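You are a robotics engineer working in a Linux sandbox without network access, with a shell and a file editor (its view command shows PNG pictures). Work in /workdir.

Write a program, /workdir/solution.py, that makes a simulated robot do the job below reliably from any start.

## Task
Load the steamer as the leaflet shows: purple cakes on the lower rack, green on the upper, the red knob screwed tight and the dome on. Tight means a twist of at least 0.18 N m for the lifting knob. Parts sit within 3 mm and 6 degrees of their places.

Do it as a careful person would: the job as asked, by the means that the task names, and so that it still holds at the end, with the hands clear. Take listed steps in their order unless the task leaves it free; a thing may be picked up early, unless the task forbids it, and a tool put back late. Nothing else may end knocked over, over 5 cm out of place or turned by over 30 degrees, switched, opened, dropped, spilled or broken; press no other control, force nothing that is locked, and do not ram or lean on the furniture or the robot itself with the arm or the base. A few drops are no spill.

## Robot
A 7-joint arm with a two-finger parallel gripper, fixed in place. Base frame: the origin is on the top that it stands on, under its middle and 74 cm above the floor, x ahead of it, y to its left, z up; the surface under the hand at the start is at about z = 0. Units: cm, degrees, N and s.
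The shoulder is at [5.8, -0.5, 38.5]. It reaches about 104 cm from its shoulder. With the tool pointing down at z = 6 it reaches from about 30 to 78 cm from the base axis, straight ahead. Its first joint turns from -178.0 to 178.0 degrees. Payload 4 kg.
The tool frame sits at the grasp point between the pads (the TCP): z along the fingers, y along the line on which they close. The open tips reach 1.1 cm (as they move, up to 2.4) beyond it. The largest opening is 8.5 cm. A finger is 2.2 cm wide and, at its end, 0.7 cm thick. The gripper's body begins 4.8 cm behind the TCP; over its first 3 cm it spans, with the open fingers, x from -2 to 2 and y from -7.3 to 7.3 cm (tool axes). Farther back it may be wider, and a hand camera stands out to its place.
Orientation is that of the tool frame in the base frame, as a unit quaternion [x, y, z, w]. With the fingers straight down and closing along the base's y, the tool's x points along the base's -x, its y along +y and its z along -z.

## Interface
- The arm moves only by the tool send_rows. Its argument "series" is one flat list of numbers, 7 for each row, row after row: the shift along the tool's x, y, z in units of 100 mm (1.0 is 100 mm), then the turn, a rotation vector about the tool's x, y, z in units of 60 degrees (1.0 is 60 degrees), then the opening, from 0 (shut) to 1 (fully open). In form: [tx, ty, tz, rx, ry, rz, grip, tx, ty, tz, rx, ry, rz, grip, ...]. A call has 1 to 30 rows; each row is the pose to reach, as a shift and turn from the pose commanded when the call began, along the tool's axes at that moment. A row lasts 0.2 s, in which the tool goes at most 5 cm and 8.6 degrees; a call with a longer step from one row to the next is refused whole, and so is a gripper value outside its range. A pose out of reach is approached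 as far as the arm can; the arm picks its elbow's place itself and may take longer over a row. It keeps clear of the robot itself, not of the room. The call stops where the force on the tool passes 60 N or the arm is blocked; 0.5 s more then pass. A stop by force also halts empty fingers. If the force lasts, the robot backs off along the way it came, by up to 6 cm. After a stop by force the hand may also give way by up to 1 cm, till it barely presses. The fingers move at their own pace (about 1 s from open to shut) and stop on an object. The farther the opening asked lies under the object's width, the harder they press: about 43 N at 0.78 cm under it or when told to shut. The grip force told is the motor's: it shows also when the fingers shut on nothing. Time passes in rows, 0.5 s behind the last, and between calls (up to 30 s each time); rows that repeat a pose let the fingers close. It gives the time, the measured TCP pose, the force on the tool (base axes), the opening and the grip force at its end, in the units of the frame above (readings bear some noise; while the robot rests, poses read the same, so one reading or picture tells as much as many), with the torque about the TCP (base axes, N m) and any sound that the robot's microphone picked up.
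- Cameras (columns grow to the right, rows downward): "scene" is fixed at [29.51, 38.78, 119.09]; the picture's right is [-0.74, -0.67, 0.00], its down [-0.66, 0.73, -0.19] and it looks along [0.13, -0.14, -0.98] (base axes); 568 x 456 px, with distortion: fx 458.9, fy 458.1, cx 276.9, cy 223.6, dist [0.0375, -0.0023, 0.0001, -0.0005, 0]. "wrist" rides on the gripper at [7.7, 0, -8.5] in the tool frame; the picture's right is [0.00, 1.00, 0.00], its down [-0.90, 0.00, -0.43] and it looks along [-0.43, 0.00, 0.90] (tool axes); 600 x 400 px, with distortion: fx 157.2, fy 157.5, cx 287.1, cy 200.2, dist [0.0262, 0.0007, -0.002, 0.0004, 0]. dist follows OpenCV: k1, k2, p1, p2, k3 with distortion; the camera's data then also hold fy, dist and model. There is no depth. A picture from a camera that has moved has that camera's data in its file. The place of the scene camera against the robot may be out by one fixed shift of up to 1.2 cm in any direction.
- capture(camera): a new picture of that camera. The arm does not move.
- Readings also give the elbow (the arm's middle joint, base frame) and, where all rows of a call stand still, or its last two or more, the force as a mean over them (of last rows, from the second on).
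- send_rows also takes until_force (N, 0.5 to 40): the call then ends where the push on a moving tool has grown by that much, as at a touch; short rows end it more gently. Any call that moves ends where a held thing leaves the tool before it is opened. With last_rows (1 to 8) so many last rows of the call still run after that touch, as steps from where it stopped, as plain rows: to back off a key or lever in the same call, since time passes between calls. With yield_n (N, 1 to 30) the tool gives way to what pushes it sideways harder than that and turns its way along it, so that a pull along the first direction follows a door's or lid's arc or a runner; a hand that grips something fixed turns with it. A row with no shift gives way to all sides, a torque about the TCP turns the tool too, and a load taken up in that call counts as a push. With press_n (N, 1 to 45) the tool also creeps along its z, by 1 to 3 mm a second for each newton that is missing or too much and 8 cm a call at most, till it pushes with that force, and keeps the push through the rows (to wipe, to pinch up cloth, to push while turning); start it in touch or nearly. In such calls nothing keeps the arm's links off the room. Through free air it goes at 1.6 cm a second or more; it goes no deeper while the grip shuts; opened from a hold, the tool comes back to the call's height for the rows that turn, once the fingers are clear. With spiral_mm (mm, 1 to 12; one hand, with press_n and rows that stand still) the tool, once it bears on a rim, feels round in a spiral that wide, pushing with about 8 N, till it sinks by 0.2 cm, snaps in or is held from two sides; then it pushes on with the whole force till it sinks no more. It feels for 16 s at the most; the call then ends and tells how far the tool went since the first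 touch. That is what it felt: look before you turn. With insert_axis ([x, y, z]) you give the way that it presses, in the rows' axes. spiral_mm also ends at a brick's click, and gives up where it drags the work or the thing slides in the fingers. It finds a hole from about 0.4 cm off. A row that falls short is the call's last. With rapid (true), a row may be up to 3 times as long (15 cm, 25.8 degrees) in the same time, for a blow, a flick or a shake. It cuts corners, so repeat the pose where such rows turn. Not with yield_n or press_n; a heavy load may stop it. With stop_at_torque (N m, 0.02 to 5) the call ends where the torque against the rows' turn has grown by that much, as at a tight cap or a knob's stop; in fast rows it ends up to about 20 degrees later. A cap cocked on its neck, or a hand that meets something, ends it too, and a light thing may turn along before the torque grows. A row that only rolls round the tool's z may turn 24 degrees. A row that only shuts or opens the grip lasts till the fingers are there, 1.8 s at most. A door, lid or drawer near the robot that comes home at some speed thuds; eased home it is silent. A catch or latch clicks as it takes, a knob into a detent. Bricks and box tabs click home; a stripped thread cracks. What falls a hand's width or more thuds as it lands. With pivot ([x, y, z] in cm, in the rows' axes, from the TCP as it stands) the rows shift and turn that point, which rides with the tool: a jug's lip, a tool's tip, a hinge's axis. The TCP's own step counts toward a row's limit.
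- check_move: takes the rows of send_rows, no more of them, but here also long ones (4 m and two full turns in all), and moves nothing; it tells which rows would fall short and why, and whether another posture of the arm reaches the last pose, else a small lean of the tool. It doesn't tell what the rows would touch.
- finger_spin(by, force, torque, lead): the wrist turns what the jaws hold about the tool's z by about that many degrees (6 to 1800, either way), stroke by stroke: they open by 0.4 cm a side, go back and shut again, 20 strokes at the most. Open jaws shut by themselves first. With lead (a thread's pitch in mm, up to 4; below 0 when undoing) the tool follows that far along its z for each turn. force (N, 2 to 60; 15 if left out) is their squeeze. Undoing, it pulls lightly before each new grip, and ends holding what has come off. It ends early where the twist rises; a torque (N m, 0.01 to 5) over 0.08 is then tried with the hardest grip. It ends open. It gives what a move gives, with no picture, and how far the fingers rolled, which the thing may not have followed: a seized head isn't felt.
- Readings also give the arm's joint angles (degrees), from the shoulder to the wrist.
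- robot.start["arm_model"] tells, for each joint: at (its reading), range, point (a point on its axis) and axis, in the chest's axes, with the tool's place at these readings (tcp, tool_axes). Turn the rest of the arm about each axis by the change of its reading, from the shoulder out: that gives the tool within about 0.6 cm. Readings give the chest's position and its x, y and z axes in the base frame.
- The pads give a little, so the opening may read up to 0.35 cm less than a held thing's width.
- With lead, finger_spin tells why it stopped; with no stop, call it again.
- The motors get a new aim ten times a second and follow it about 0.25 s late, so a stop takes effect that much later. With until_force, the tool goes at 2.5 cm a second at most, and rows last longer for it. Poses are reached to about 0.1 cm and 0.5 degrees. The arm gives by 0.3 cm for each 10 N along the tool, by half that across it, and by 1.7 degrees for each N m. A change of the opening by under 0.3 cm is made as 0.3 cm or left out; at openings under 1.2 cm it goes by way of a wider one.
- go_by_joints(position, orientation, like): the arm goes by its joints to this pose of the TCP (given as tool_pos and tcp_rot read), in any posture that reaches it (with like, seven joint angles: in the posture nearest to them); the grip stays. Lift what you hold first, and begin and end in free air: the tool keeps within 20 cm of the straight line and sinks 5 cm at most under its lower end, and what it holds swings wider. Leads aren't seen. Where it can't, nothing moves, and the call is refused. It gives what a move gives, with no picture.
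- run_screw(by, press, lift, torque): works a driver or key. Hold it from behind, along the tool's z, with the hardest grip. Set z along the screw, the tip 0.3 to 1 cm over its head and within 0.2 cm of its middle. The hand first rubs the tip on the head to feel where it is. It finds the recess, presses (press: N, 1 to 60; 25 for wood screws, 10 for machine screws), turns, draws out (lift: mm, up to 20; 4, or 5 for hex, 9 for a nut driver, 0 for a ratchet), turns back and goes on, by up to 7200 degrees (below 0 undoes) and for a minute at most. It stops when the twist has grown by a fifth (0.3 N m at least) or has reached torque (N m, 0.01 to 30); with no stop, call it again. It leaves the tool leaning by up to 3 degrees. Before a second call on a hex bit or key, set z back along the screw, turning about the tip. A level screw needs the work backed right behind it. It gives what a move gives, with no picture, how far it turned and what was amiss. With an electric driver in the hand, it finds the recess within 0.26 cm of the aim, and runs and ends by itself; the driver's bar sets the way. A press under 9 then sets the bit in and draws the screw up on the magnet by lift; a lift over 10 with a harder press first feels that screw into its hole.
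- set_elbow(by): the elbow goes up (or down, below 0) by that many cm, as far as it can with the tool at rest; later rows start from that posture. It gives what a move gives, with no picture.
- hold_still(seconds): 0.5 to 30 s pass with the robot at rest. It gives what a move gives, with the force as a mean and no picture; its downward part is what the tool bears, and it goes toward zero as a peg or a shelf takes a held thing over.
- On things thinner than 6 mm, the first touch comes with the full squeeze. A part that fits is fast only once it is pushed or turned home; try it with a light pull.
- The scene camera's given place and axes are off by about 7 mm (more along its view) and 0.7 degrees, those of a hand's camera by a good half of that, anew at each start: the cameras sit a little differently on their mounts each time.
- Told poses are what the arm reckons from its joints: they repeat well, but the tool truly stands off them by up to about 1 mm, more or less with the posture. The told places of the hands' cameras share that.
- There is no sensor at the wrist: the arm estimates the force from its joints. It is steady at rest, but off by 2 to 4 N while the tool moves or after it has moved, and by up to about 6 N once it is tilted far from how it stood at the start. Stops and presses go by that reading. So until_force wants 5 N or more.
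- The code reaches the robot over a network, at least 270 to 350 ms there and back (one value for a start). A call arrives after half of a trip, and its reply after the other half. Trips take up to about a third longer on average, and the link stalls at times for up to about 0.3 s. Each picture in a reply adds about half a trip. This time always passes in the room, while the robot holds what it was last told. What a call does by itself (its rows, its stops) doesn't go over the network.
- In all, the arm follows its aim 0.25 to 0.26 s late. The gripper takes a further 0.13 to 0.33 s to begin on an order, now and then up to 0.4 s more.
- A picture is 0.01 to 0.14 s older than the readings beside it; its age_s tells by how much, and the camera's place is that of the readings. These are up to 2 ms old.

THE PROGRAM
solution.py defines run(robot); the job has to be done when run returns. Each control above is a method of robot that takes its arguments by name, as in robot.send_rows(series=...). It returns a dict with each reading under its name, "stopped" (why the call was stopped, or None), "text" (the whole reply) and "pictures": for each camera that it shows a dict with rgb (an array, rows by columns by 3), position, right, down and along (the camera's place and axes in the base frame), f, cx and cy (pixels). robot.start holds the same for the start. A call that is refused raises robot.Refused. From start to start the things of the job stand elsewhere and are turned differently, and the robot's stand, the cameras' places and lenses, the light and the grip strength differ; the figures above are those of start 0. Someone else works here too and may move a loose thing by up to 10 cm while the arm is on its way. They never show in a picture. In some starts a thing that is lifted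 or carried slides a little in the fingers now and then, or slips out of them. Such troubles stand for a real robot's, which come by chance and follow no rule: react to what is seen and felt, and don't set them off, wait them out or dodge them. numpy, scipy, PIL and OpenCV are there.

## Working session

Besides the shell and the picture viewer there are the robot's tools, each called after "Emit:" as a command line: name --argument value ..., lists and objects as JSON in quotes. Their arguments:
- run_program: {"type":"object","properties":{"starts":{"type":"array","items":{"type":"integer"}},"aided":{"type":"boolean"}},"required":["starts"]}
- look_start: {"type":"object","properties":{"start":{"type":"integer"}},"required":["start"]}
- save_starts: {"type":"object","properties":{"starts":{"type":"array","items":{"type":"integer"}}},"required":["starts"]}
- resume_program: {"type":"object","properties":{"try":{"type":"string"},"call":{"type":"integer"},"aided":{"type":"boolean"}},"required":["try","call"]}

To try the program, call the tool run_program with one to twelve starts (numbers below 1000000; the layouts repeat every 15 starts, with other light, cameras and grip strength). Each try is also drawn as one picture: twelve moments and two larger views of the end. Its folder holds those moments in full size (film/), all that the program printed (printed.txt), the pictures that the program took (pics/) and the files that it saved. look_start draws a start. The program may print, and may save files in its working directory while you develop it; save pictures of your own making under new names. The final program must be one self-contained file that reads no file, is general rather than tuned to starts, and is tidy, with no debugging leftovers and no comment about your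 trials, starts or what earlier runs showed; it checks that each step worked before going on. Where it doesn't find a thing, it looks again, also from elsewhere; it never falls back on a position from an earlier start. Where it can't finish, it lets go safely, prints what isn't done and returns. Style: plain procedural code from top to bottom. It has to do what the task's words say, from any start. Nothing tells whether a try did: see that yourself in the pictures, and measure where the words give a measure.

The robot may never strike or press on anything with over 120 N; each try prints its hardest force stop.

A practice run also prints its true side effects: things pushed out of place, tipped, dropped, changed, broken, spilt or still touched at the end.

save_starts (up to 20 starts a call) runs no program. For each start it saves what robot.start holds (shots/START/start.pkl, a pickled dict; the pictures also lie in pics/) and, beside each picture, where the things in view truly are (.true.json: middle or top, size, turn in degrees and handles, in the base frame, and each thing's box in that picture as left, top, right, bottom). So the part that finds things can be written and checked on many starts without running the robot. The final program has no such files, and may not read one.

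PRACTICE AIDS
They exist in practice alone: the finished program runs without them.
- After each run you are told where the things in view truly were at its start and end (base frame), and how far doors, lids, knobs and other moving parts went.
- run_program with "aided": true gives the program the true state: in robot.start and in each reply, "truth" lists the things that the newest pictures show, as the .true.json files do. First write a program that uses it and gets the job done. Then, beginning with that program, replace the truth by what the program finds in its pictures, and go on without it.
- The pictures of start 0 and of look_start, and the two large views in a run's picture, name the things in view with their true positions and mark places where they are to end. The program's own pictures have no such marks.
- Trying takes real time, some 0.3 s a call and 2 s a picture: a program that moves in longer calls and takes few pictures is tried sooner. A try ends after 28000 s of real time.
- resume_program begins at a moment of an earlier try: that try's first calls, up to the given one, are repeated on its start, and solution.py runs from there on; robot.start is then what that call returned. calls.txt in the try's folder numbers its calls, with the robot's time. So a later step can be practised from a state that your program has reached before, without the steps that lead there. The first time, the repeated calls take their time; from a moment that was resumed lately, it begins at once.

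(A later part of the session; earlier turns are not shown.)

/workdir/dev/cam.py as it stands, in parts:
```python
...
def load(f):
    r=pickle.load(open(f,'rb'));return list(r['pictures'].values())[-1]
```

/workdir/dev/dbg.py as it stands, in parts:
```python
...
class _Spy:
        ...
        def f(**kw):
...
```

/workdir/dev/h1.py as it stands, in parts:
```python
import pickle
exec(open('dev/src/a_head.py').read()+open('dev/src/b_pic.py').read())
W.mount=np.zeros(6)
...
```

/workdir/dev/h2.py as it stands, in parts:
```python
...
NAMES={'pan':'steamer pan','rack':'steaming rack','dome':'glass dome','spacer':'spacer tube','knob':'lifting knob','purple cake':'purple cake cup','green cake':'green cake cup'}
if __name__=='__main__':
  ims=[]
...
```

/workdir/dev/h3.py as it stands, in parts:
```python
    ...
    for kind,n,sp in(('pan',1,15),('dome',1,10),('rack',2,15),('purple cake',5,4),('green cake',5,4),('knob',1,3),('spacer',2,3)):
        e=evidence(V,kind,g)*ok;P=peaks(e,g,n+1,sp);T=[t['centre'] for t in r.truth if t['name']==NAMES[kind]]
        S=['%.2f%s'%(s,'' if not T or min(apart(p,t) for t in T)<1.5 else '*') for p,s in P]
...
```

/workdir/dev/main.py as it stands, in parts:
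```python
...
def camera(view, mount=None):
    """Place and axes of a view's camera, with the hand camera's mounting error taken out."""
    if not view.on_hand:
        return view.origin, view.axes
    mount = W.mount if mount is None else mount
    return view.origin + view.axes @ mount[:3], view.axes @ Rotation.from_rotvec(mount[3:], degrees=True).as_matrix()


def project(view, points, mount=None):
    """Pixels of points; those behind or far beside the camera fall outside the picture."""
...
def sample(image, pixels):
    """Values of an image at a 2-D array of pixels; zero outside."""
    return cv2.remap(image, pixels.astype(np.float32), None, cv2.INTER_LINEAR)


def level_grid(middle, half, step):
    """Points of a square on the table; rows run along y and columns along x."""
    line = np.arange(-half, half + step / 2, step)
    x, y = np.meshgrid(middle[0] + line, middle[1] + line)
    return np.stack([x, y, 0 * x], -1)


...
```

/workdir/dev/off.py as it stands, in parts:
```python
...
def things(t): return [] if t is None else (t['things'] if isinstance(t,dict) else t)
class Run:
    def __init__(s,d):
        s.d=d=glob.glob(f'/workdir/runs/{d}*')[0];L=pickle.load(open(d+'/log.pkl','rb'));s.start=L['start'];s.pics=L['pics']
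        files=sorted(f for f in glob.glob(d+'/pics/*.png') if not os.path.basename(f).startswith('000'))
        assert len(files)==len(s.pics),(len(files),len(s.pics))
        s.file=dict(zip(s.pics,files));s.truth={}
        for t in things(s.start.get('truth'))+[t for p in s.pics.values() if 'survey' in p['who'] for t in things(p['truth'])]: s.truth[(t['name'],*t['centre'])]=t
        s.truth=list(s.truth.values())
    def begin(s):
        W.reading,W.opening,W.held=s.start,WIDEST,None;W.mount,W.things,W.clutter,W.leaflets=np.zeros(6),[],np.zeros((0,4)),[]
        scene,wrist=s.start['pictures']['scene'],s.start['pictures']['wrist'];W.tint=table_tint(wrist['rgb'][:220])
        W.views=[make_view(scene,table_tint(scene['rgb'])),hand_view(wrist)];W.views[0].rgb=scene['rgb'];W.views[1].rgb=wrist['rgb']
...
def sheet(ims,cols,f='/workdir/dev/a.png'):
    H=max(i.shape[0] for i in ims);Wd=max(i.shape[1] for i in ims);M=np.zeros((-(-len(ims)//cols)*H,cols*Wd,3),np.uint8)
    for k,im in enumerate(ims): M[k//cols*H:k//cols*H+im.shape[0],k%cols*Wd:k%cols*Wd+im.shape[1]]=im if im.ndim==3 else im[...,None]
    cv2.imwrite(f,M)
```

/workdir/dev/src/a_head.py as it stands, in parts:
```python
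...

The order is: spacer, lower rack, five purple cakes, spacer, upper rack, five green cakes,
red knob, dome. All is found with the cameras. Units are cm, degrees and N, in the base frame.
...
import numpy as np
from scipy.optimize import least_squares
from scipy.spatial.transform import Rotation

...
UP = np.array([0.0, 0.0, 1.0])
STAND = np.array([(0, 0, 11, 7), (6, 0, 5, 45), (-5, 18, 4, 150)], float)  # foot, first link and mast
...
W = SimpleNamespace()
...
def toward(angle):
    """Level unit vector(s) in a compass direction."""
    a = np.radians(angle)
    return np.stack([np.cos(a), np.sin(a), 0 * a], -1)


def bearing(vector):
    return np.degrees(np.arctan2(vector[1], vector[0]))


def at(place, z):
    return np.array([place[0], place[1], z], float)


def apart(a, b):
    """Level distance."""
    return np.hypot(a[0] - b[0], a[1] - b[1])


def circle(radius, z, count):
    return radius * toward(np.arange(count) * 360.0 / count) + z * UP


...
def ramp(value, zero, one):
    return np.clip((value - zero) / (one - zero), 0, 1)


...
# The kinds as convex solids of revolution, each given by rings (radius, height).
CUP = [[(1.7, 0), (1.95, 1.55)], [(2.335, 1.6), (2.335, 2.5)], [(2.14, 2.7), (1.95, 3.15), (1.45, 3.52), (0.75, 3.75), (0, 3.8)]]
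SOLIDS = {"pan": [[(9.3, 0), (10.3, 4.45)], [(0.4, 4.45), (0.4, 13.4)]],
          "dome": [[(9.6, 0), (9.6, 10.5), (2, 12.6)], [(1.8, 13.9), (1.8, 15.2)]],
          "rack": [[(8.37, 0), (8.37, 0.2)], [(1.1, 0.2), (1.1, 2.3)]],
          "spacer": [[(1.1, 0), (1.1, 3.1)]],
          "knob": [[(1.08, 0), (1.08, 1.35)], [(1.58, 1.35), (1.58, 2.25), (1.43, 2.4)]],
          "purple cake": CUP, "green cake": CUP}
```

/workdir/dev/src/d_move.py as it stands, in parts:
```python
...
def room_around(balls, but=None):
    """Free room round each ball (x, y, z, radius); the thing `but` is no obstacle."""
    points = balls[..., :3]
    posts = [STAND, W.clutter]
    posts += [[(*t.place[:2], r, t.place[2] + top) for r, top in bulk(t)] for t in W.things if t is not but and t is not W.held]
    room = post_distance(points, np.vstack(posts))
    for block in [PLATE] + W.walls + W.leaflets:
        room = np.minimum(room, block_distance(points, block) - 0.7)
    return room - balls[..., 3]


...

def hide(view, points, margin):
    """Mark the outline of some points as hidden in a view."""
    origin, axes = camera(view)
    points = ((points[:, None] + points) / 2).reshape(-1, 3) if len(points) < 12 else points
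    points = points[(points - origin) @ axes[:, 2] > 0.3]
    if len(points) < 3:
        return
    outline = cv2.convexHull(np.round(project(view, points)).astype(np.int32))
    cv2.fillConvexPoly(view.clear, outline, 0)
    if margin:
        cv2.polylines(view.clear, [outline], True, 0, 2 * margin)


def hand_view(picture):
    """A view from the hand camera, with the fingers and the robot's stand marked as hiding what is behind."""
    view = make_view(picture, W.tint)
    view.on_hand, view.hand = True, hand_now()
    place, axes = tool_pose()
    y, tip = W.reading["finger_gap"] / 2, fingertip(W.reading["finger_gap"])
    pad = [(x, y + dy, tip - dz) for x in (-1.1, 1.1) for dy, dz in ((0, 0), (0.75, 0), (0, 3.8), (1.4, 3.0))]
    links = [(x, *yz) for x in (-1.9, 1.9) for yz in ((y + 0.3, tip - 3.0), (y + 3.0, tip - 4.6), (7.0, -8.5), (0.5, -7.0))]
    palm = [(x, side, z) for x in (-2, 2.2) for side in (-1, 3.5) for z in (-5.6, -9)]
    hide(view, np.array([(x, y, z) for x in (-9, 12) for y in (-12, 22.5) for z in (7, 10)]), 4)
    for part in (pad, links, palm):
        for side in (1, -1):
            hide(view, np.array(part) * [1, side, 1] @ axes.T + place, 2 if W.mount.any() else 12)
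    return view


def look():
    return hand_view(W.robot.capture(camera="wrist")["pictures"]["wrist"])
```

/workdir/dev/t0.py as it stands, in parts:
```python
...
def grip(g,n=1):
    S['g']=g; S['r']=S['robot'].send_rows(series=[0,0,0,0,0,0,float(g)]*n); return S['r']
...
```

View /workdir/dev/a.png

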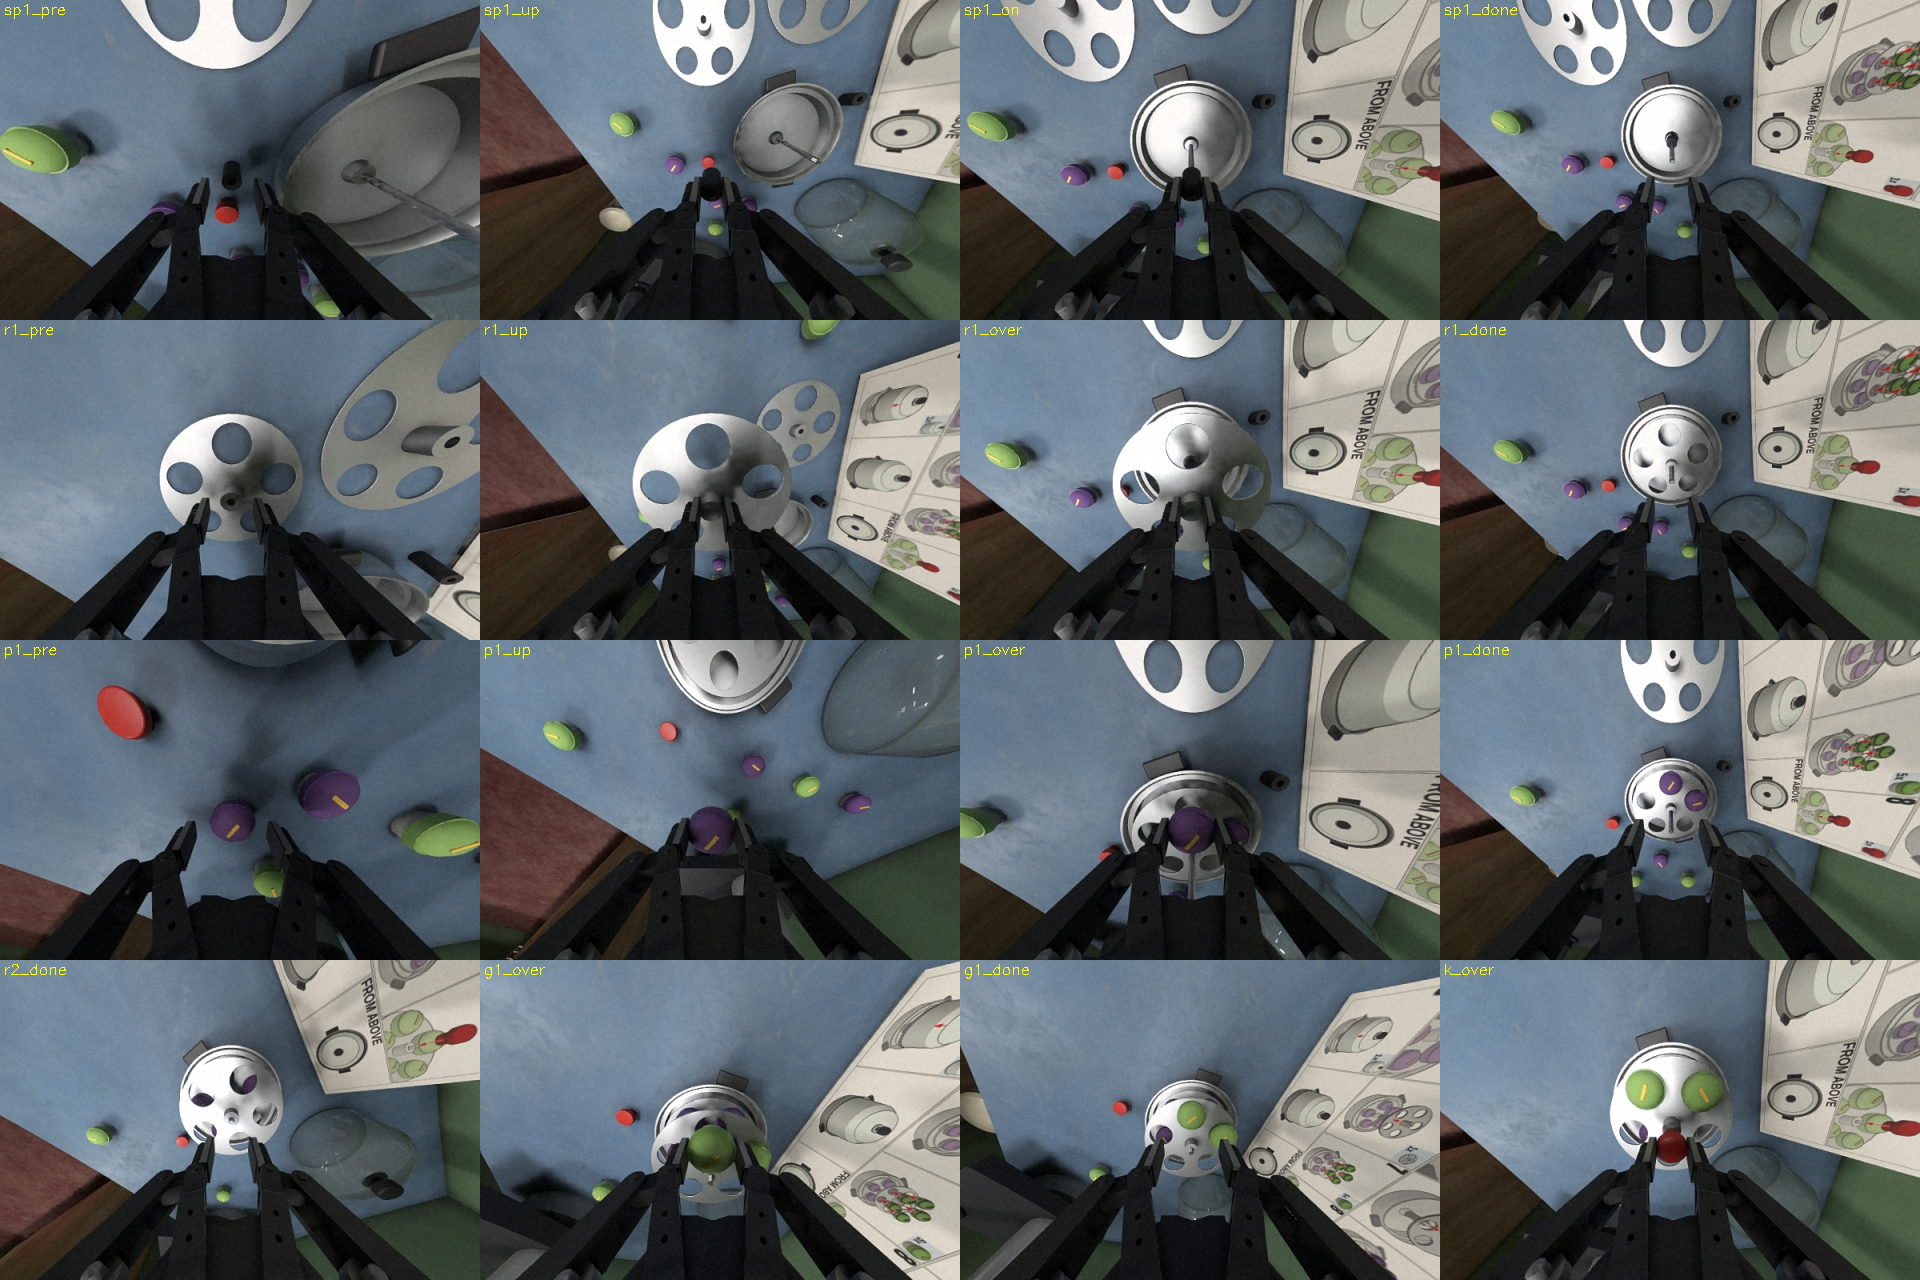

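```bash
cd /workdir/dev; python3 - <<'E'
import re
p='src/a_head.py';s=open(p).read()
s=s.replace("from scipy.optimize import least_squares\n","")
s=s.replace("CUP = [[(1.7, 0), (1.95, 1.55)], [(2.335, 1.6), (2.335, 2.5)], [(2.14, 2.7), (1.95, 3.15), (1.45, 3.52), (0.75, 3.75), (0, 3.8)]]",
"CUP = [[(1.7, 0), (1.95, 1.55)], [(2.335, 1.6), (2.335, 2.5), (1.95, 3.15), (1.45, 3.52), (0.75, 3.75), (0, 3.8)]]")
s=s.rstrip('\n')+'''
ROD = 13.4
HOLES = 5.6 * toward(90 + 72 * np.array([0, 2, 4, 1, 3]))  # in an order that keeps a rack in balance

# How each kind is gripped: height of the grasp point, how far that lies beyond the TCP,
# the width there, and the openings before and in the grip.
GRIPS = {"dome": (14.5, 0.7, 3.5, 5.8, 2.8), "rack": (1.7, 1.7, 2.25, 4.2, 1.6), "spacer": (2.5, 1.7, 2.1, 4.0, 1.6),
         "knob": (1.95, 1.65, 3.15, 5.0, 2.7), "purple cake": (2.05, 1.4, 4.65, 6.4, 4.2), "green cake": (2.05, 1.4, 4.65, 6.4, 4.2)}

# The kit in the order of the search: kind, number, and the least score that counts as found.
KIT = [("pan", 1, 0.52), ("dome", 1, 0.5), ("rack", 2, 0.45), ("purple cake", 5, 0.5), ("green cake", 5, 0.5),
       ("knob", 1, 0.55), ("spacer", 2, 0.45)]


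def turned(angle):
    return Rotation.from_euler("z", angle, degrees=True).as_matrix()


def new_thing(kind, place, yaw=0.0):
    """A thing's place is the middle of its underside."""
    return SimpleNamespace(kind=kind, place=np.array(place, float), axes=turned(yaw), fitted=False)


def yaw_of(thing):
    return bearing(thing.axes[:, 0])


def tilt_of(thing):
    return np.degrees(np.arccos(min(thing.axes[2, 2], 1.0)))


def radius_of(kind):
    return max(r for solid in SOLIDS[kind] for r, _ in solid)


def body_points(thing):
    return thing.place + np.vstack([circle(r, z, 24) for solid in SOLIDS[thing.kind] for r, z in solid]) @ thing.axes.T


def posts_of(thing):
    """Upright cylinders (x, y, radius, top) that enclose a thing."""
    posts = [(*thing.place[:2], r, thing.place[2] + z) for solid in SOLIDS[thing.kind] for r, z in solid[1:]]
    if thing.kind == "pan":
        posts += [(*(thing.place + thing.axes @ (x, y, 0))[:2], 1.9, 3.7) for x in (-10.8, 10.8) for y in (-1, 1)]
    return posts


'''
s=s.replace('"dome": [[(9.6, 0), (9.6, 10.5), (2, 12.6)]','"dome": [[(9.6, 0), (9.6, 11), (6, 12.6)]')
open(p,'w').write(s)
p='src/c_find.py';s=open(p).read()
s=re.sub(r'def body_points\(kind, place\):\n.*\n\n\n','',s)
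s=s.rstrip('\n')+'''


def hide(view, points, margin):
    """Mark the outline of some points as hidden in a view."""
    origin, axes = camera(view)
    points = ((points[:, None] + points) / 2).reshape(-1, 3) if len(points) < 12 else points
    points = points[(points - origin) @ axes[:, 2] > 0.3]
    if len(points) < 3:
        return
    outline = cv2.convexHull(np.round(project(view, points)).astype(np.int32))
    cv2.fillConvexPoly(view.clear, outline, 0)
    if margin:
        cv2.polylines(view.clear, [outline], True, 0, 2 * margin)


def without(views, bodies):
    """Copies of views in which some bodies, each given by points, are marked as hiding what is behind."""
    copies = [SimpleNamespace(**{**vars(view), "clear": view.clear.copy()}) for view in views]
    for view in copies:
        for points in bodies:
            hide(view, points, 2)
    return copies


# ---------------------------------------------------------------- measuring by edges

def shape(kind):
    """The convex parts whose outlines show as edges, lowest first, each with 1 (a body) or -1 (a hole)."""
    solids = [(np.vstack([circle(r, z, 48) for r, z in solid]), 1) for solid in SOLIDS[kind]]
    if kind == "pan":
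        handle = np.array([(x, y, z) for x in (9, 12.2) for y in (-2.25, 2.25) for z in (3.1, 3.6)])
        return [(handle, 1), (handle * [-1, 1, 1], 1), (circle(10.3, 4.45, 90), 1), (circle(9.9, 4.45, 90), -1)]
    if kind == "rack":
        return [(circle(8.37, 0.15, 90), 1)] + [(hole + circle(2.05, 0.15, 36), -1) for hole in HOLES] + solids[1:]
    return solids[1:] if kind == "dome" else solids


def outline(view, parts, place, axes, mount):
    """Rows of (point in the thing's frame, pixel, normal in the picture) along the visible outline."""
    rows = np.zeros((0, 7))
    for points, sign in parts:
        pixels = project(view, place + points @ axes.T, mount)
        corners = cv2.convexHull(pixels.astype(np.float32), returnPoints=False)[:, 0]
        ring = np.c_[points, pixels][np.r_[corners, corners[0]]]
        sides = np.diff(ring, axis=0)
        lengths = np.hypot(sides[:, 3], sides[:, 4]) + 1e-9
        normals = np.c_[sides[:, 4], -sides[:, 3]] / lengths[:, None]
        rows = rows[((rows[:, None, 3:5] - ring[:-1, 3:]) * normals).sum(-1).max(1) > 1]
        run = np.r_[0, np.cumsum(lengths)]
        steps = np.arange(0.5, run[-1], 1.5)
        k = np.searchsorted(run, steps) - 1
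        rows = np.vstack([rows, np.c_[ring[k] + sides[k] * ((steps - run[k]) / lengths[k])[:, None], sign * normals[k]]])
    return rows[sample(view.clear, rows[None, :, 3:5])[0] > 0.99] if len(rows) else rows


def snap(view, rows, reach):
    """Move outline pixels to the best edge within reach; those without an edge are dropped."""
    if not len(rows):
        return rows
    steps = np.arange(-reach - 1, reach + 1.01, 0.5)
    profile = sample(view.smooth, rows[:, None, 3:5] + steps[:, None] * rows[:, None, 5:])
    slope = np.linalg.norm(profile[:, 2:] - profile[:, :-2], axis=2)
    before, here, after = slope[:, :-2], slope[:, 1:-1], slope[:, 2:]
    crest = (here >= before) & (here > after) & (here > 0.35)
    best = np.arange(len(rows)), np.argmax(crest * here * np.exp(-0.5 * (steps[2:-2] / reach) ** 2), 1)
    offset = steps[2:-2] + 0.25 * (before - after) / np.minimum(before - 2 * here + after, -1e-6)
    return np.c_[rows[:, :3], rows[:, 3:5] + offset[best][:, None] * rows[:, 5:], rows[:, 5:]][crest[best]]


def fit(views, thing, spread, reaches=(4, 3, 2, 2), face=0.0, mount_spread=(0, 0)):
    """A copy of the thing, moved so that its outline lies on the pictures' edges.

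    The spread tells how far it may be off along and about the axes of a level frame turned to the face.
    The copy's quality is the share of its outline that has an edge under it.
    """
    parts, frame = shape(thing.kind), turned(face)
    spread = np.r_[spread, np.repeat(mount_spread, 3), 0.2]  # the last lets bright things look a little larger
    free = np.diag(spread)[spread > 0]

    def state(u):
        x = u @ free
        turn = Rotation.from_rotvec(frame @ x[3:6], degrees=True).as_matrix()
        return thing.place + frame @ x[:3], turn @ thing.axes, W.mount + x[6:12], x[12]

    def misses(u):
        place, axes, mount, swell = state(u)
        return np.concatenate([((project(view, place + rows[:, :3] @ axes.T, mount) - rows[:, 3:5]) * rows[:, 5:]).sum(1) + swell
                               for view, rows in zip(views, edges)])

    u = np.zeros(len(free))
    for reach in reaches:
        lines = [outline(view, parts, *state(u)[:3]) for view in views]
        edges = [snap(view, rows, reach) for view, rows in zip(views, lines)]
        for _ in range(3):
            miss = misses(u)
            slopes = np.array([misses(u + 1e-3 * unit) - miss for unit in np.eye(len(u))]) / 1e-3
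            weighted = slopes / (1 + (4 * miss / reach) ** 2)
            u = u - np.linalg.solve(weighted @ slopes.T + np.eye(len(u)), weighted @ miss + u)
    place, axes, mount, _ = state(u)
    quality = (abs(misses(u)) < 0.7).sum() / (sum(map(len, lines)) + 5)
    return SimpleNamespace(**{**vars(thing), "place": place, "axes": axes, "mount": mount, "quality": quality})


def fit_any_yaw(views, thing, spread, period, **options):
    """The best of the fits that begin at yaws all round."""
    tries = [fit(views, new_thing(thing.kind, thing.place, yaw), spread, (5, 3)) for yaw in np.arange(0, period, 9)]
    return fit(views, max(tries, key=lambda found: found.quality), spread, **options)


def strip_direction(view, cake):
    """The direction of the yellow strip on a cake."""
    grid = level_grid((0, 0), 1.3, 0.05)
    grid = grid[np.linalg.norm(grid, axis=-1) < 1.3]
    red = sample(view.smooth, project(view, cake.place + (grid + 3.8 * UP) @ cake.axes.T)[None])[0] @ [1, -0.5, -0.5]
    weight = ramp(red, *(np.median(red) + np.array([0.35, 0.7]) * (red.max() - np.median(red) + 1e-3))) + 1e-9
    along = np.linalg.eigh(np.cov(grid[:, :2].T, aweights=weight))[1][:, 1]
    return bearing(cake.axes[:, :2] @ along)


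'''
open(p,'w').write(s)
p='src/d_move.py';s=open(p).read()
i=s.index('def hide(');j=s.index('def hand_view(')
s=s[:i]+s[j:]
s=s.replace("""    posts = [STAND, W.clutter]
    posts += [[(*t.place[:2], r, t.place[2] + top) for r, top in bulk(t)] for t in W.things if t is not but and t is not W.held]
""","""    posts = [STAND, W.clutter] + [posts_of(thing) for thing in W.things if thing is not but and thing is not W.held]
""")
open(p,'w').write(s)
E
cat > t2.py <<'E'
from off import *
import time
def old(f):
    r=pickle.load(open('/workdir/runs/'+f+'.pkl','rb'));c=r['pictures']['wrist'];W.reading=r['reading']
    v=hand_view(c);v.rgb=c['rgb'];v.truth=things(r.get('truth'));return v
def show(v,t,sc=4,pad=10,size=None):
    rows=outline(v,shape(t.kind),t.place,t.axes,getattr(t,'mount',None));A=rows[:,3:5]
    B=project(v,body_points(t));B=np.clip(B,0,[599,399])
    x0,y0=np.maximum(B.min(0)-pad,0).astype(int);x1,y1=(B.max(0)+pad).astype(int)
    if size: sc=size/max(x1-x0,y1-y0)
    im=cv2.resize((255*(v.rgb[y0:y1,x0:x1,::-1]/255.)**.6).astype(np.uint8),None,fx=sc,fy=sc,interpolation=cv2.INTER_CUBIC)
    for u in A[::2]: cv2.circle(im,tuple(np.round(((u-[x0,y0]+.5)*sc-.5)*8).astype(int)),8,(0,0,255),-1,cv2.LINE_AA,3)
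    cv2.putText(im,'%s %.2f'%(getattr(v,'n',''),getattr(t,'quality',0)),(2,14),0,.5,(0,255,255))
    return im
if __name__=='__main__':
    r=Run('012_start0');r.begin()
    V=[old('006_start0/cal%d'%i) for i in range(8)];print([v.hand for v in V]);t0=time.time()
    c=[t for t in V[0].truth if 'rack' in t['name']];print(c)
    c=min(c,key=lambda t:apart(t['centre'],V[0].hand))
    t=fit_any_yaw(V,new_thing('rack',at(c['centre'],0)+[.4,-.4,0]),(1,1,0,0,0,10),72,reaches=(10,8,6,4,3,2,2),mount_spread=(.6,.6))
    print(t.place,yaw_of(t),t.mount,t.quality,np.load('m0.npy'),time.time()-t0);W.mount=t.mount;ims=[]
    for n,kind,p in(('cup','purple cake',(38.3,37.7)),('knob','knob',(48.1,47.9)),('dome','dome',(44.5,-20.5)),('spac','spacer',(44.9,20.1)),('pan','pan',(52.3,7.2))):
        for i in range(4):
            v=old('006_start0/%s%d'%(n,i));f=fit([v],new_thing(kind,at(p,0)+[.15,-.15,0],-133),(.5,.5,0,0,0,5*(kind=='pan')));print(n,v.hand,f.place,'%.1f %.2f'%(yaw_of(f),f.quality),strip_direction(v,f) if n=='cup' else '');ims.append(show(v,f,size=300))
        print([(t['centre'],t['yaw']) for t in v.truth if apart(t['centre'],p)<1])
    sheet(ims,5)
E
python3 t2.py
```

```text
[array([ 60.44,  30.54,   7.02, 150.45,  -0.19]), array([ 56.49,  23.67,  15.96, 149.87,   0.52]), array([60.46, 30.62,  7.07, 30.13,  0.22]), array([64.46, 23.66, 16.01, 29.66, -0.05]), array([ 66.56,  30.53,  16.08, -89.84,   0.16]), array([ 60.6 ,  30.58,   6.92, 269.68,  -0.08]), array([60.53, 30.55,  7.88,  0.03, 15.17]), array([60.49, 30.51, 28.01, 29.91,  0.03])]
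[]Traceback (most recent call last):
  File "/workdir/dev/t2.py", line 19, in <module>
    c=min(c,key=lambda t:apart(t['centre'],V[0].hand))
ValueError: min() iterable argument is empty
```

View /workdir/dev/a.png

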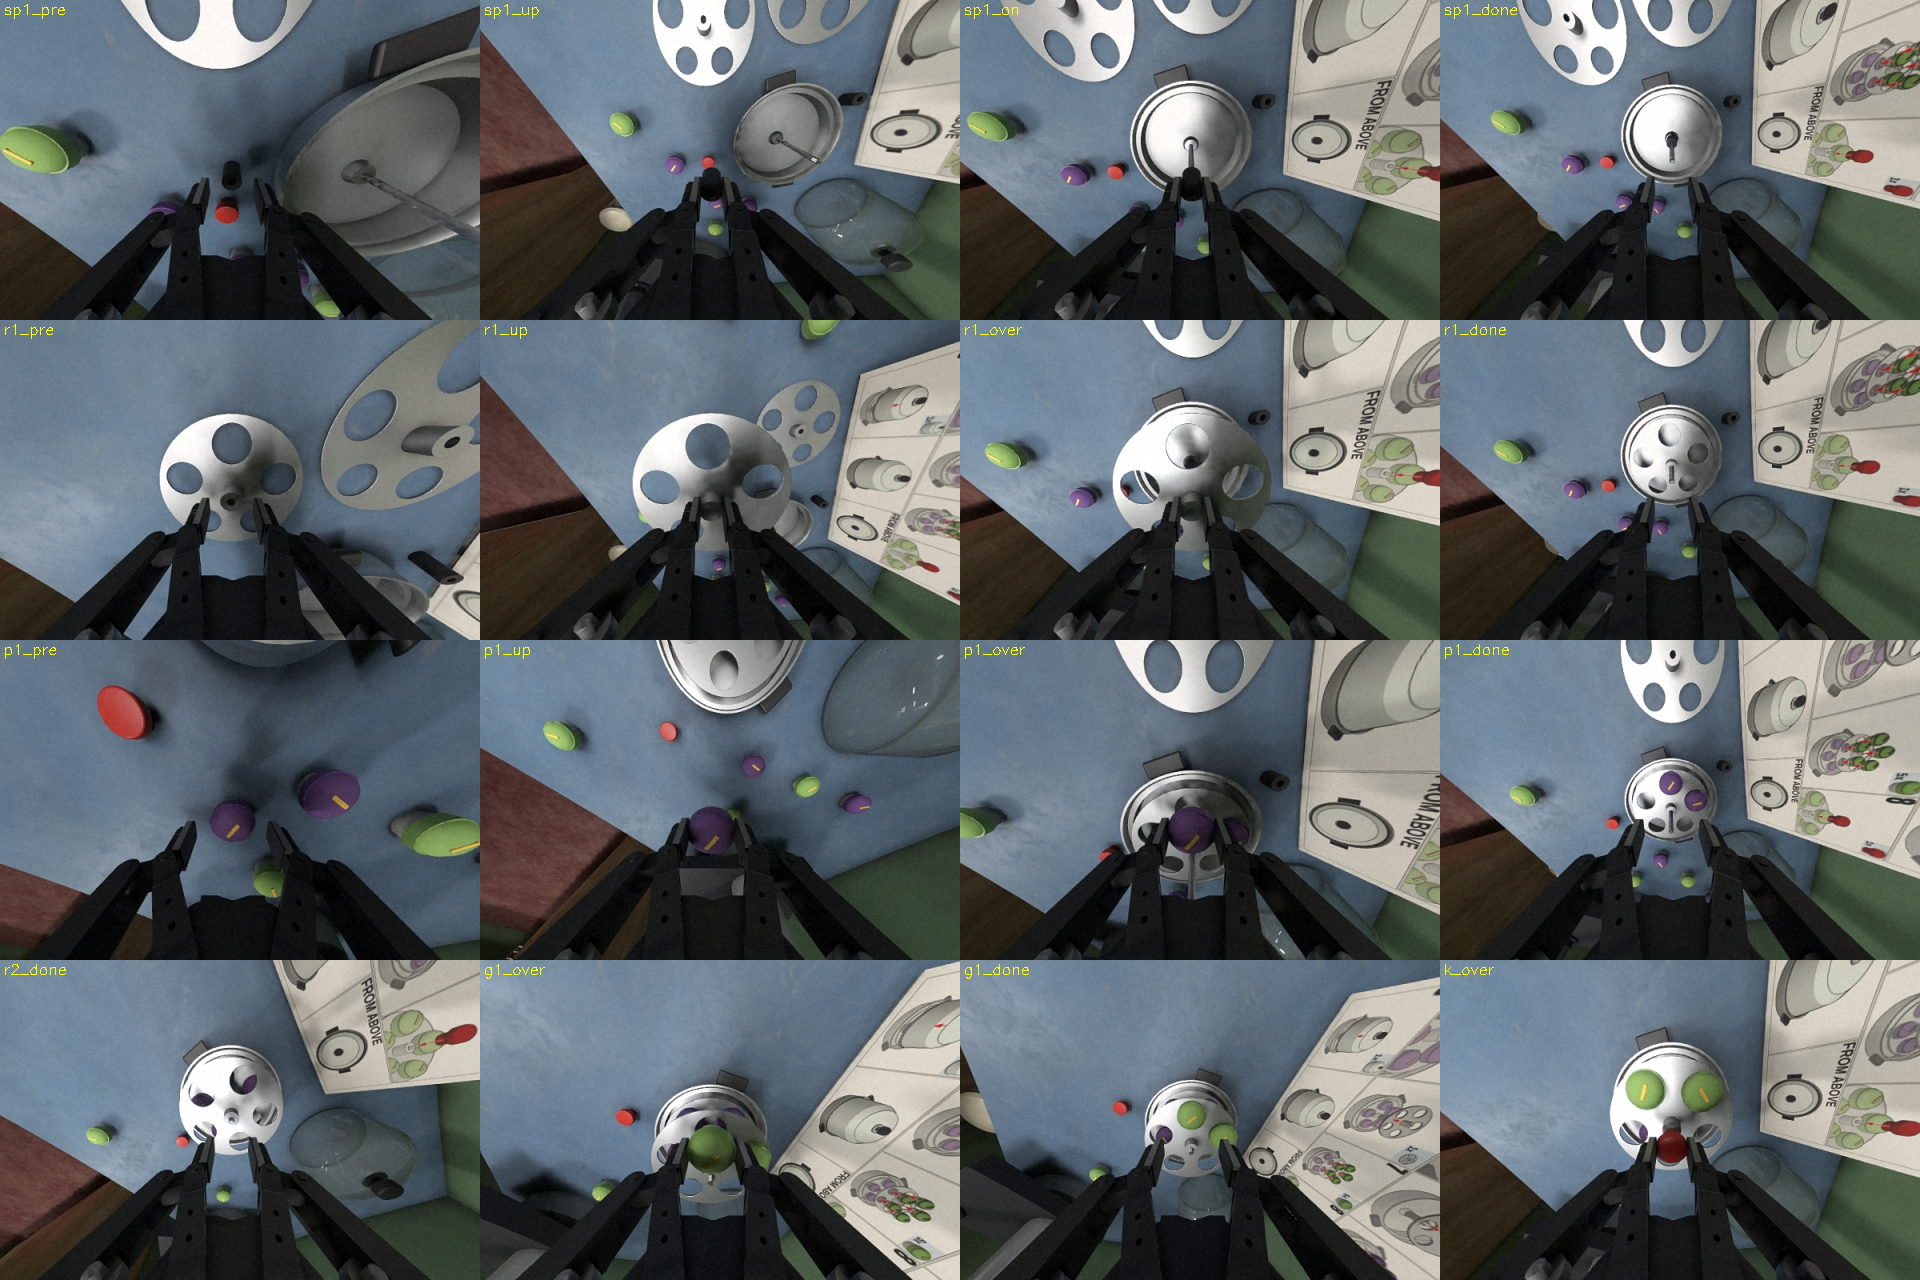

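```bash
cd /workdir/dev; python3 - <<'E'
s=open('t2.py').read()
s=s.replace("print([v.hand for v in V]);","").replace("""    c=[t for t in V[0].truth if 'rack' in t['name']];print(c)
    c=min(c,key=lambda t:apart(t['centre'],V[0].hand))
""","    c=dict(centre=(60.5,30.6))\n").replace("for t in v.truth if","for t in r.truth if")
open('t2.py','w').write(s)
E
python3 t2.py
```

```text
[60.4  30.72  0.  ] 11.63108580480438 [-0.16 -0.15 -0.06  0.24 -0.08  0.06] 0.9500340676811265 [-0.17 -0.14 -0.08  0.24 -0.05  0.03] 1.1495361328125
cup [38.37 37.58  5.94 44.92 -0.04] [38.33 37.68  0.  ] -133.0 0.76 73.13214449868869
cup [ 38.44  37.67   5.96 134.82  -0.26] [38.29 37.68  0.  ] -133.0 0.91 73.38956056560629
cup [38.37 37.61  5.96 44.92 40.12] [38.41 37.57  0.  ] -133.0 0.73 72.72388384657013
cup [ 39.84  36.18   5.82 135.25 -45.33] [38.27 37.68  0.  ] -133.0 0.79 75.8047869580345
[([38.4, 37.6, 1.9], 73.0)]
knob [48.03 48.04  4.89 45.13 -0.13] [48.13 47.99  0.  ] -133.0 0.83 
knob [ 47.97  47.98   4.96 134.82  -0.06] [48.01 47.99  0.  ] -133.0 0.83 
knob [47.98 48.    4.97 45.34 39.95] [48.12 47.93  0.  ] -133.0 0.90 
knob [ 49.46  46.6    5.78 134.76 -45.24] [47.93 48.06  0.  ] -133.0 0.86 
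[]
dome [ 44.46 -20.62  19.97  60.26   0.  ] [ 44.61 -20.37   0.  ] -133.0 0.80 
dome [ 44.53 -20.62  20.03 -30.27   0.23] [ 44.67 -20.57   0.  ] -133.0 0.93 
dome [ 44.47 -20.64  20.   240.16  -0.06] [ 44.5  -20.65   0.  ] -133.0 0.90 
dome [ 44.49 -20.58  30.03   0.11  -0.23] [ 44.59 -20.52   0.  ] -133.0 0.78 
[([44.5, -20.6, 7.6], -130.0)]
spac [58.03 44.97  5.06 44.67 -0.02] [45.05 19.95  0.  ] -133.0 0.00 
spac [ 57.98  45.07   4.99 134.72   0.24] [45.02 19.9   0.  ] -133.0 0.07 
spac [58.01 44.97  5.01 45.14 39.75] [45.05 19.95  0.  ] -133.0 0.00 
spac [ 59.45  43.57   5.81 134.84 -45.16] [45.13 19.87  0.  ] -133.0 0.08 
[([44.9, 20.1, 1.6], 22.0)]
pan [ 52.33   7.02  18.03 119.49   0.16] [52.44  6.97  0.  ] -132.2 0.50 
pan [52.27  7.02 17.98  0.23 -0.11] [52.39  7.06  0.  ] -134.6 0.63 
pan [ 52.29   7.1   17.96 240.16   0.26] [52.35  7.18  0.  ] -133.8 0.58 
pan [52.27  7.1  19.97  0.22 24.82] [52.43  7.03  0.  ] -132.8 0.63 
[]
```

View /workdir/dev/a.png

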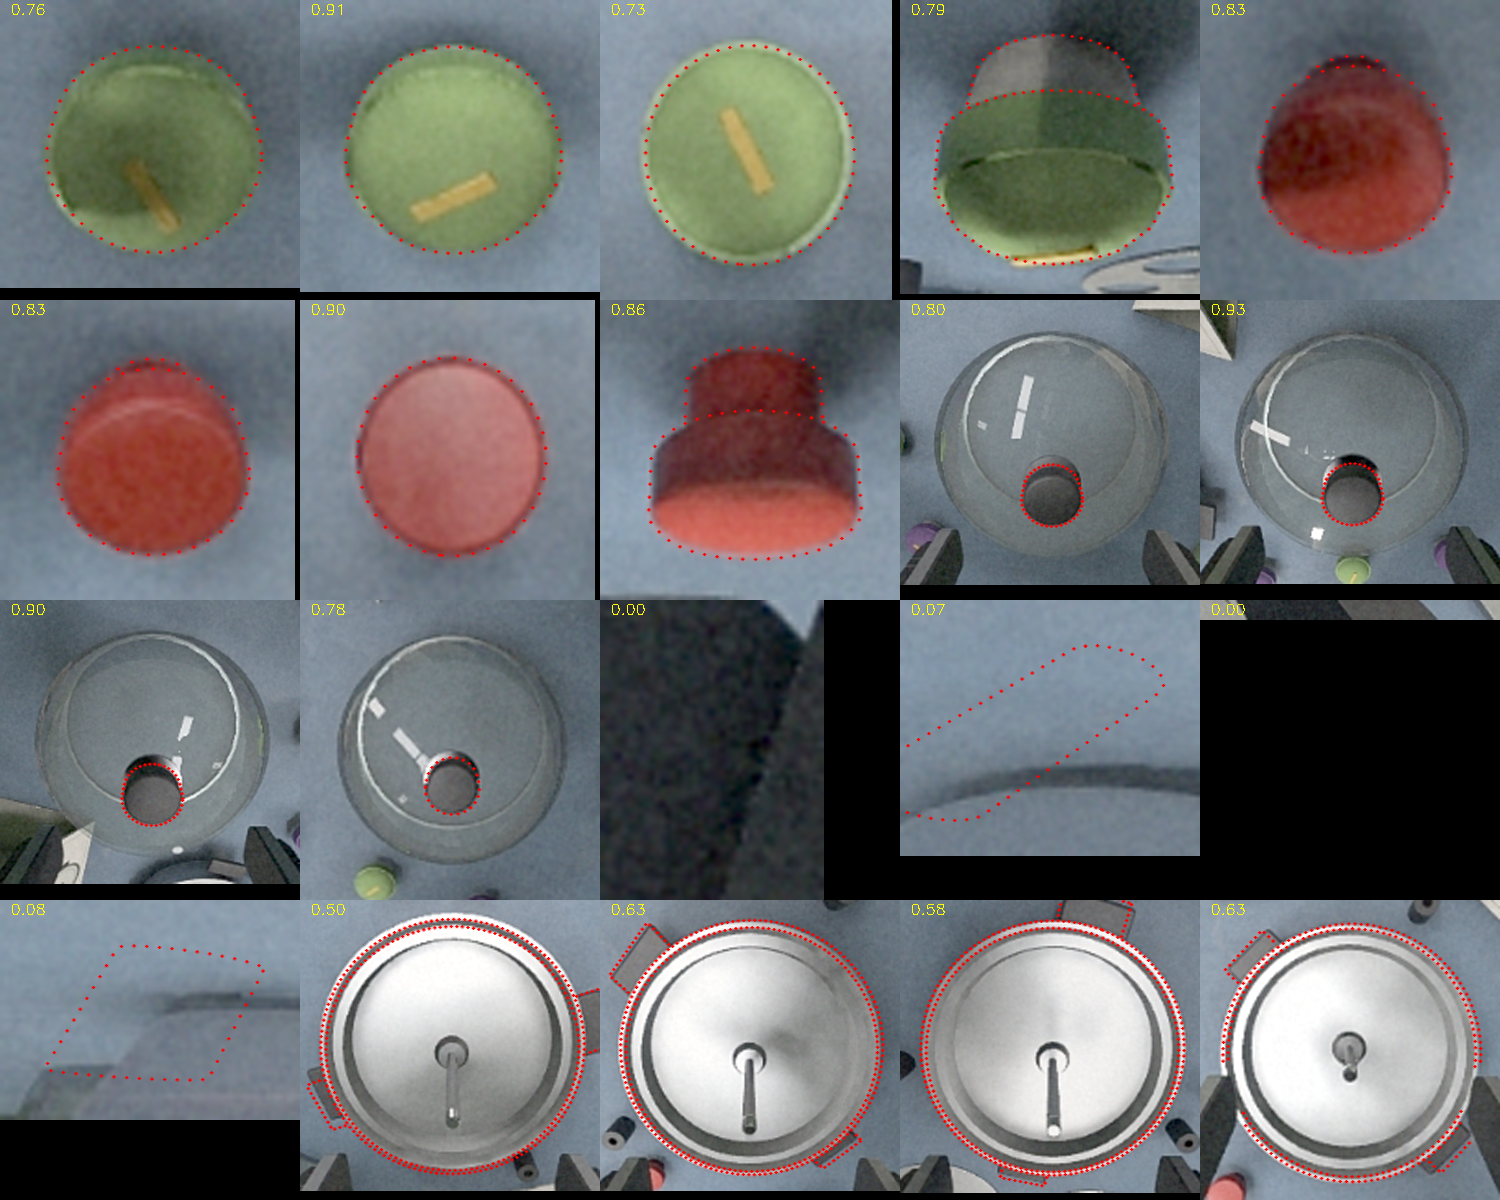

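```bash
cd /workdir/dev; cat > t3.py <<'E'
from t2 import *
r=Run('012_start0');r.begin();W.mount=np.load('m0.npy');ims=[]
for i in range(6):
    v=old('006_start0/pan%d'%i)
    a,rr=np.meshgrid(np.arange(0,360,.4),np.arange(13,7.5,-.025))
    P=at((52.3,7.2),4.45)+rr[...,None]*toward(a)
    im=sample(v.rgb,project(v,P))[:,:,::-1];im=(255*(im/255.)**.7).astype(np.uint8).copy()
    for q in(12.2,10.3,9.9): im[int(round((13-q)/.025)),::6]=(0,0,255)
    for q in (45,225): im[::4,int(q/.4)]=(0,255,0)
    cv2.putText(im,str(v.hand.round()),(2,14),0,.5,(0,255,255));ims.append(im)
sheet(ims,2)
E
python3 t3.py
```

```text
(no output)
```

View /workdir/dev/a.png

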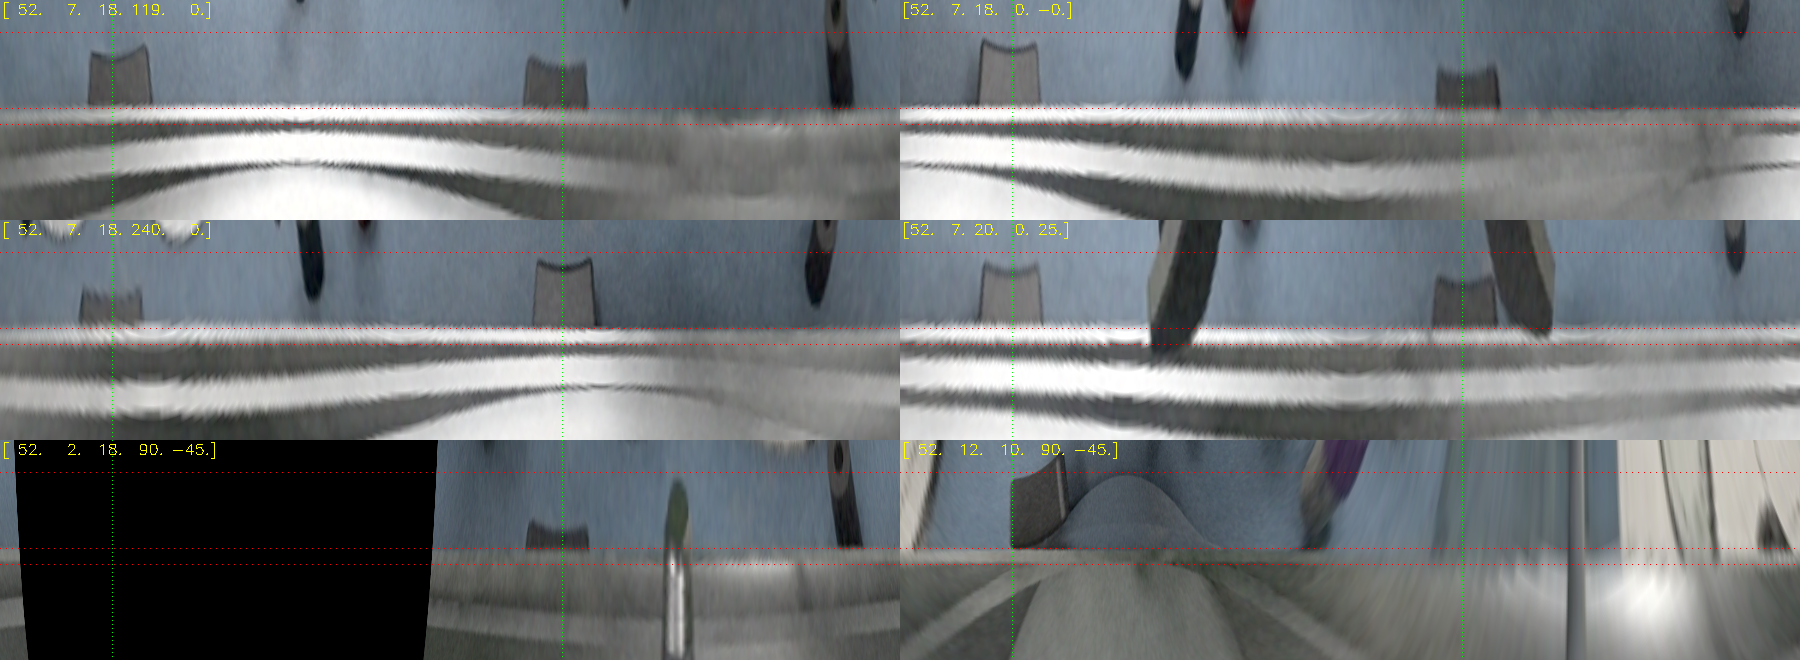

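```bash
cd /workdir/dev; python3 - <<'E'
p='src/c_find.py';s=open(p).read()
s=s.replace("""    profile = sample(view.smooth, rows[:, None, 3:5] + steps[:, None] * rows[:, None, 5:])
""","""    profile, inside, outside = (sample(image, rows[:, None, 3:5] + offsets[:, None] * rows[:, None, 5:]) for image, offsets in
                                ((view.smooth, steps), (view.colours["table"], steps[2:-2] - 1), (view.colours["table"], steps[2:-2] + 2)))
""")
s=s.replace("""    best = np.arange(len(rows)), np.argmax(crest * here * np.exp(-0.5 * (steps[2:-2] / reach) ** 2), 1)
""","""    merit = crest * here * (1 + 6 * np.maximum(outside - inside, 0)) * np.exp(-0.5 * (steps[2:-2] / reach) ** 2)
    best = np.arange(len(rows)), merit.argmax(1)
""")
s=s.replace(", (circle(10.3, 4.45, 90), 1), (circle(9.9, 4.45, 90), -1)]",", (circle(10.3, 4.45, 90), 1)]")
open(p,'w').write(s)
s=open('t2.py').read()
s=s.replace("(44.9,20.1)","(58,45)").replace("+[.15,-.15,0]","+[.3,-.3,0]")
open('t2.py','w').write(s)
E
python3 t2.py
```

```text
[60.4  30.72  0.  ] 11.630720320018437 [-0.16 -0.15 -0.06  0.24 -0.08  0.06] 0.9507154213036566 [-0.17 -0.14 -0.08  0.24 -0.05  0.03] 1.201171875
cup [38.37 37.58  5.94 44.92 -0.04] [38.31 37.69  0.  ] -133.0 0.77 73.08680413650325
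cup [ 38.44  37.67   5.96 134.82  -0.26] [38.29 37.67  0.  ] -133.0 0.90 73.37996798200088
cup [38.37 37.61  5.96 44.92 40.12] [38.39 37.67  0.  ] -133.0 0.95 72.72255912805049
cup [ 39.84  36.18   5.82 135.25 -45.33] [38.27 37.68  0.  ] -133.0 0.79 75.8538803052424
[([38.4, 37.6, 1.9], 73.0)]
knob [48.03 48.04  4.89 45.13 -0.13] [48.13 47.99  0.  ] -133.0 0.81 
knob [ 47.97  47.98   4.96 134.82  -0.06] [48.43 47.62  0.  ] -133.0 0.29 
knob [47.98 48.    4.97 45.34 39.95] [48.12 47.93  0.  ] -133.0 0.93 
knob [ 49.46  46.6    5.78 134.76 -45.24] [47.93 48.06  0.  ] -133.0 0.88 
[]
dome [ 44.46 -20.62  19.97  60.26   0.  ] [ 44.61 -20.37   0.  ] -133.0 0.80 
dome [ 44.53 -20.62  20.03 -30.27   0.23] [ 44.67 -20.57   0.  ] -133.0 0.89 
dome [ 44.47 -20.64  20.   240.16  -0.06] [ 44.5  -20.65   0.  ] -133.0 0.89 
dome [ 44.49 -20.58  30.03   0.11  -0.23] [ 44.59 -20.52   0.  ] -133.0 0.78 
[([44.5, -20.6, 7.6], -130.0)]
spac [58.03 44.97  5.06 44.67 -0.02] [58.23 44.75  0.  ] -133.0 0.05 
spac [ 57.98  45.07   4.99 134.72   0.24] [58.04 45.23  0.  ] -133.0 0.08 
spac [58.01 44.97  5.01 45.14 39.75] [58.3 44.7  0. ] -133.0 0.00 
spac [ 59.45  43.57   5.81 134.84 -45.16] [58.33 44.56  0.  ] -133.0 0.15 
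[]
pan [ 52.33   7.02  18.03 119.49   0.16] [52.27  7.27  0.  ] -134.8 0.77 
pan [52.27  7.02 17.98  0.23 -0.11] [52.3   7.24  0.  ] -134.9 0.84 
pan [ 52.29   7.1   17.96 240.16   0.26] [52.3   7.27  0.  ] -132.6 0.79 
pan [52.27  7.1  19.97  0.22 24.82] [52.35  7.22  0.  ] -135.4 0.81 
[]
```

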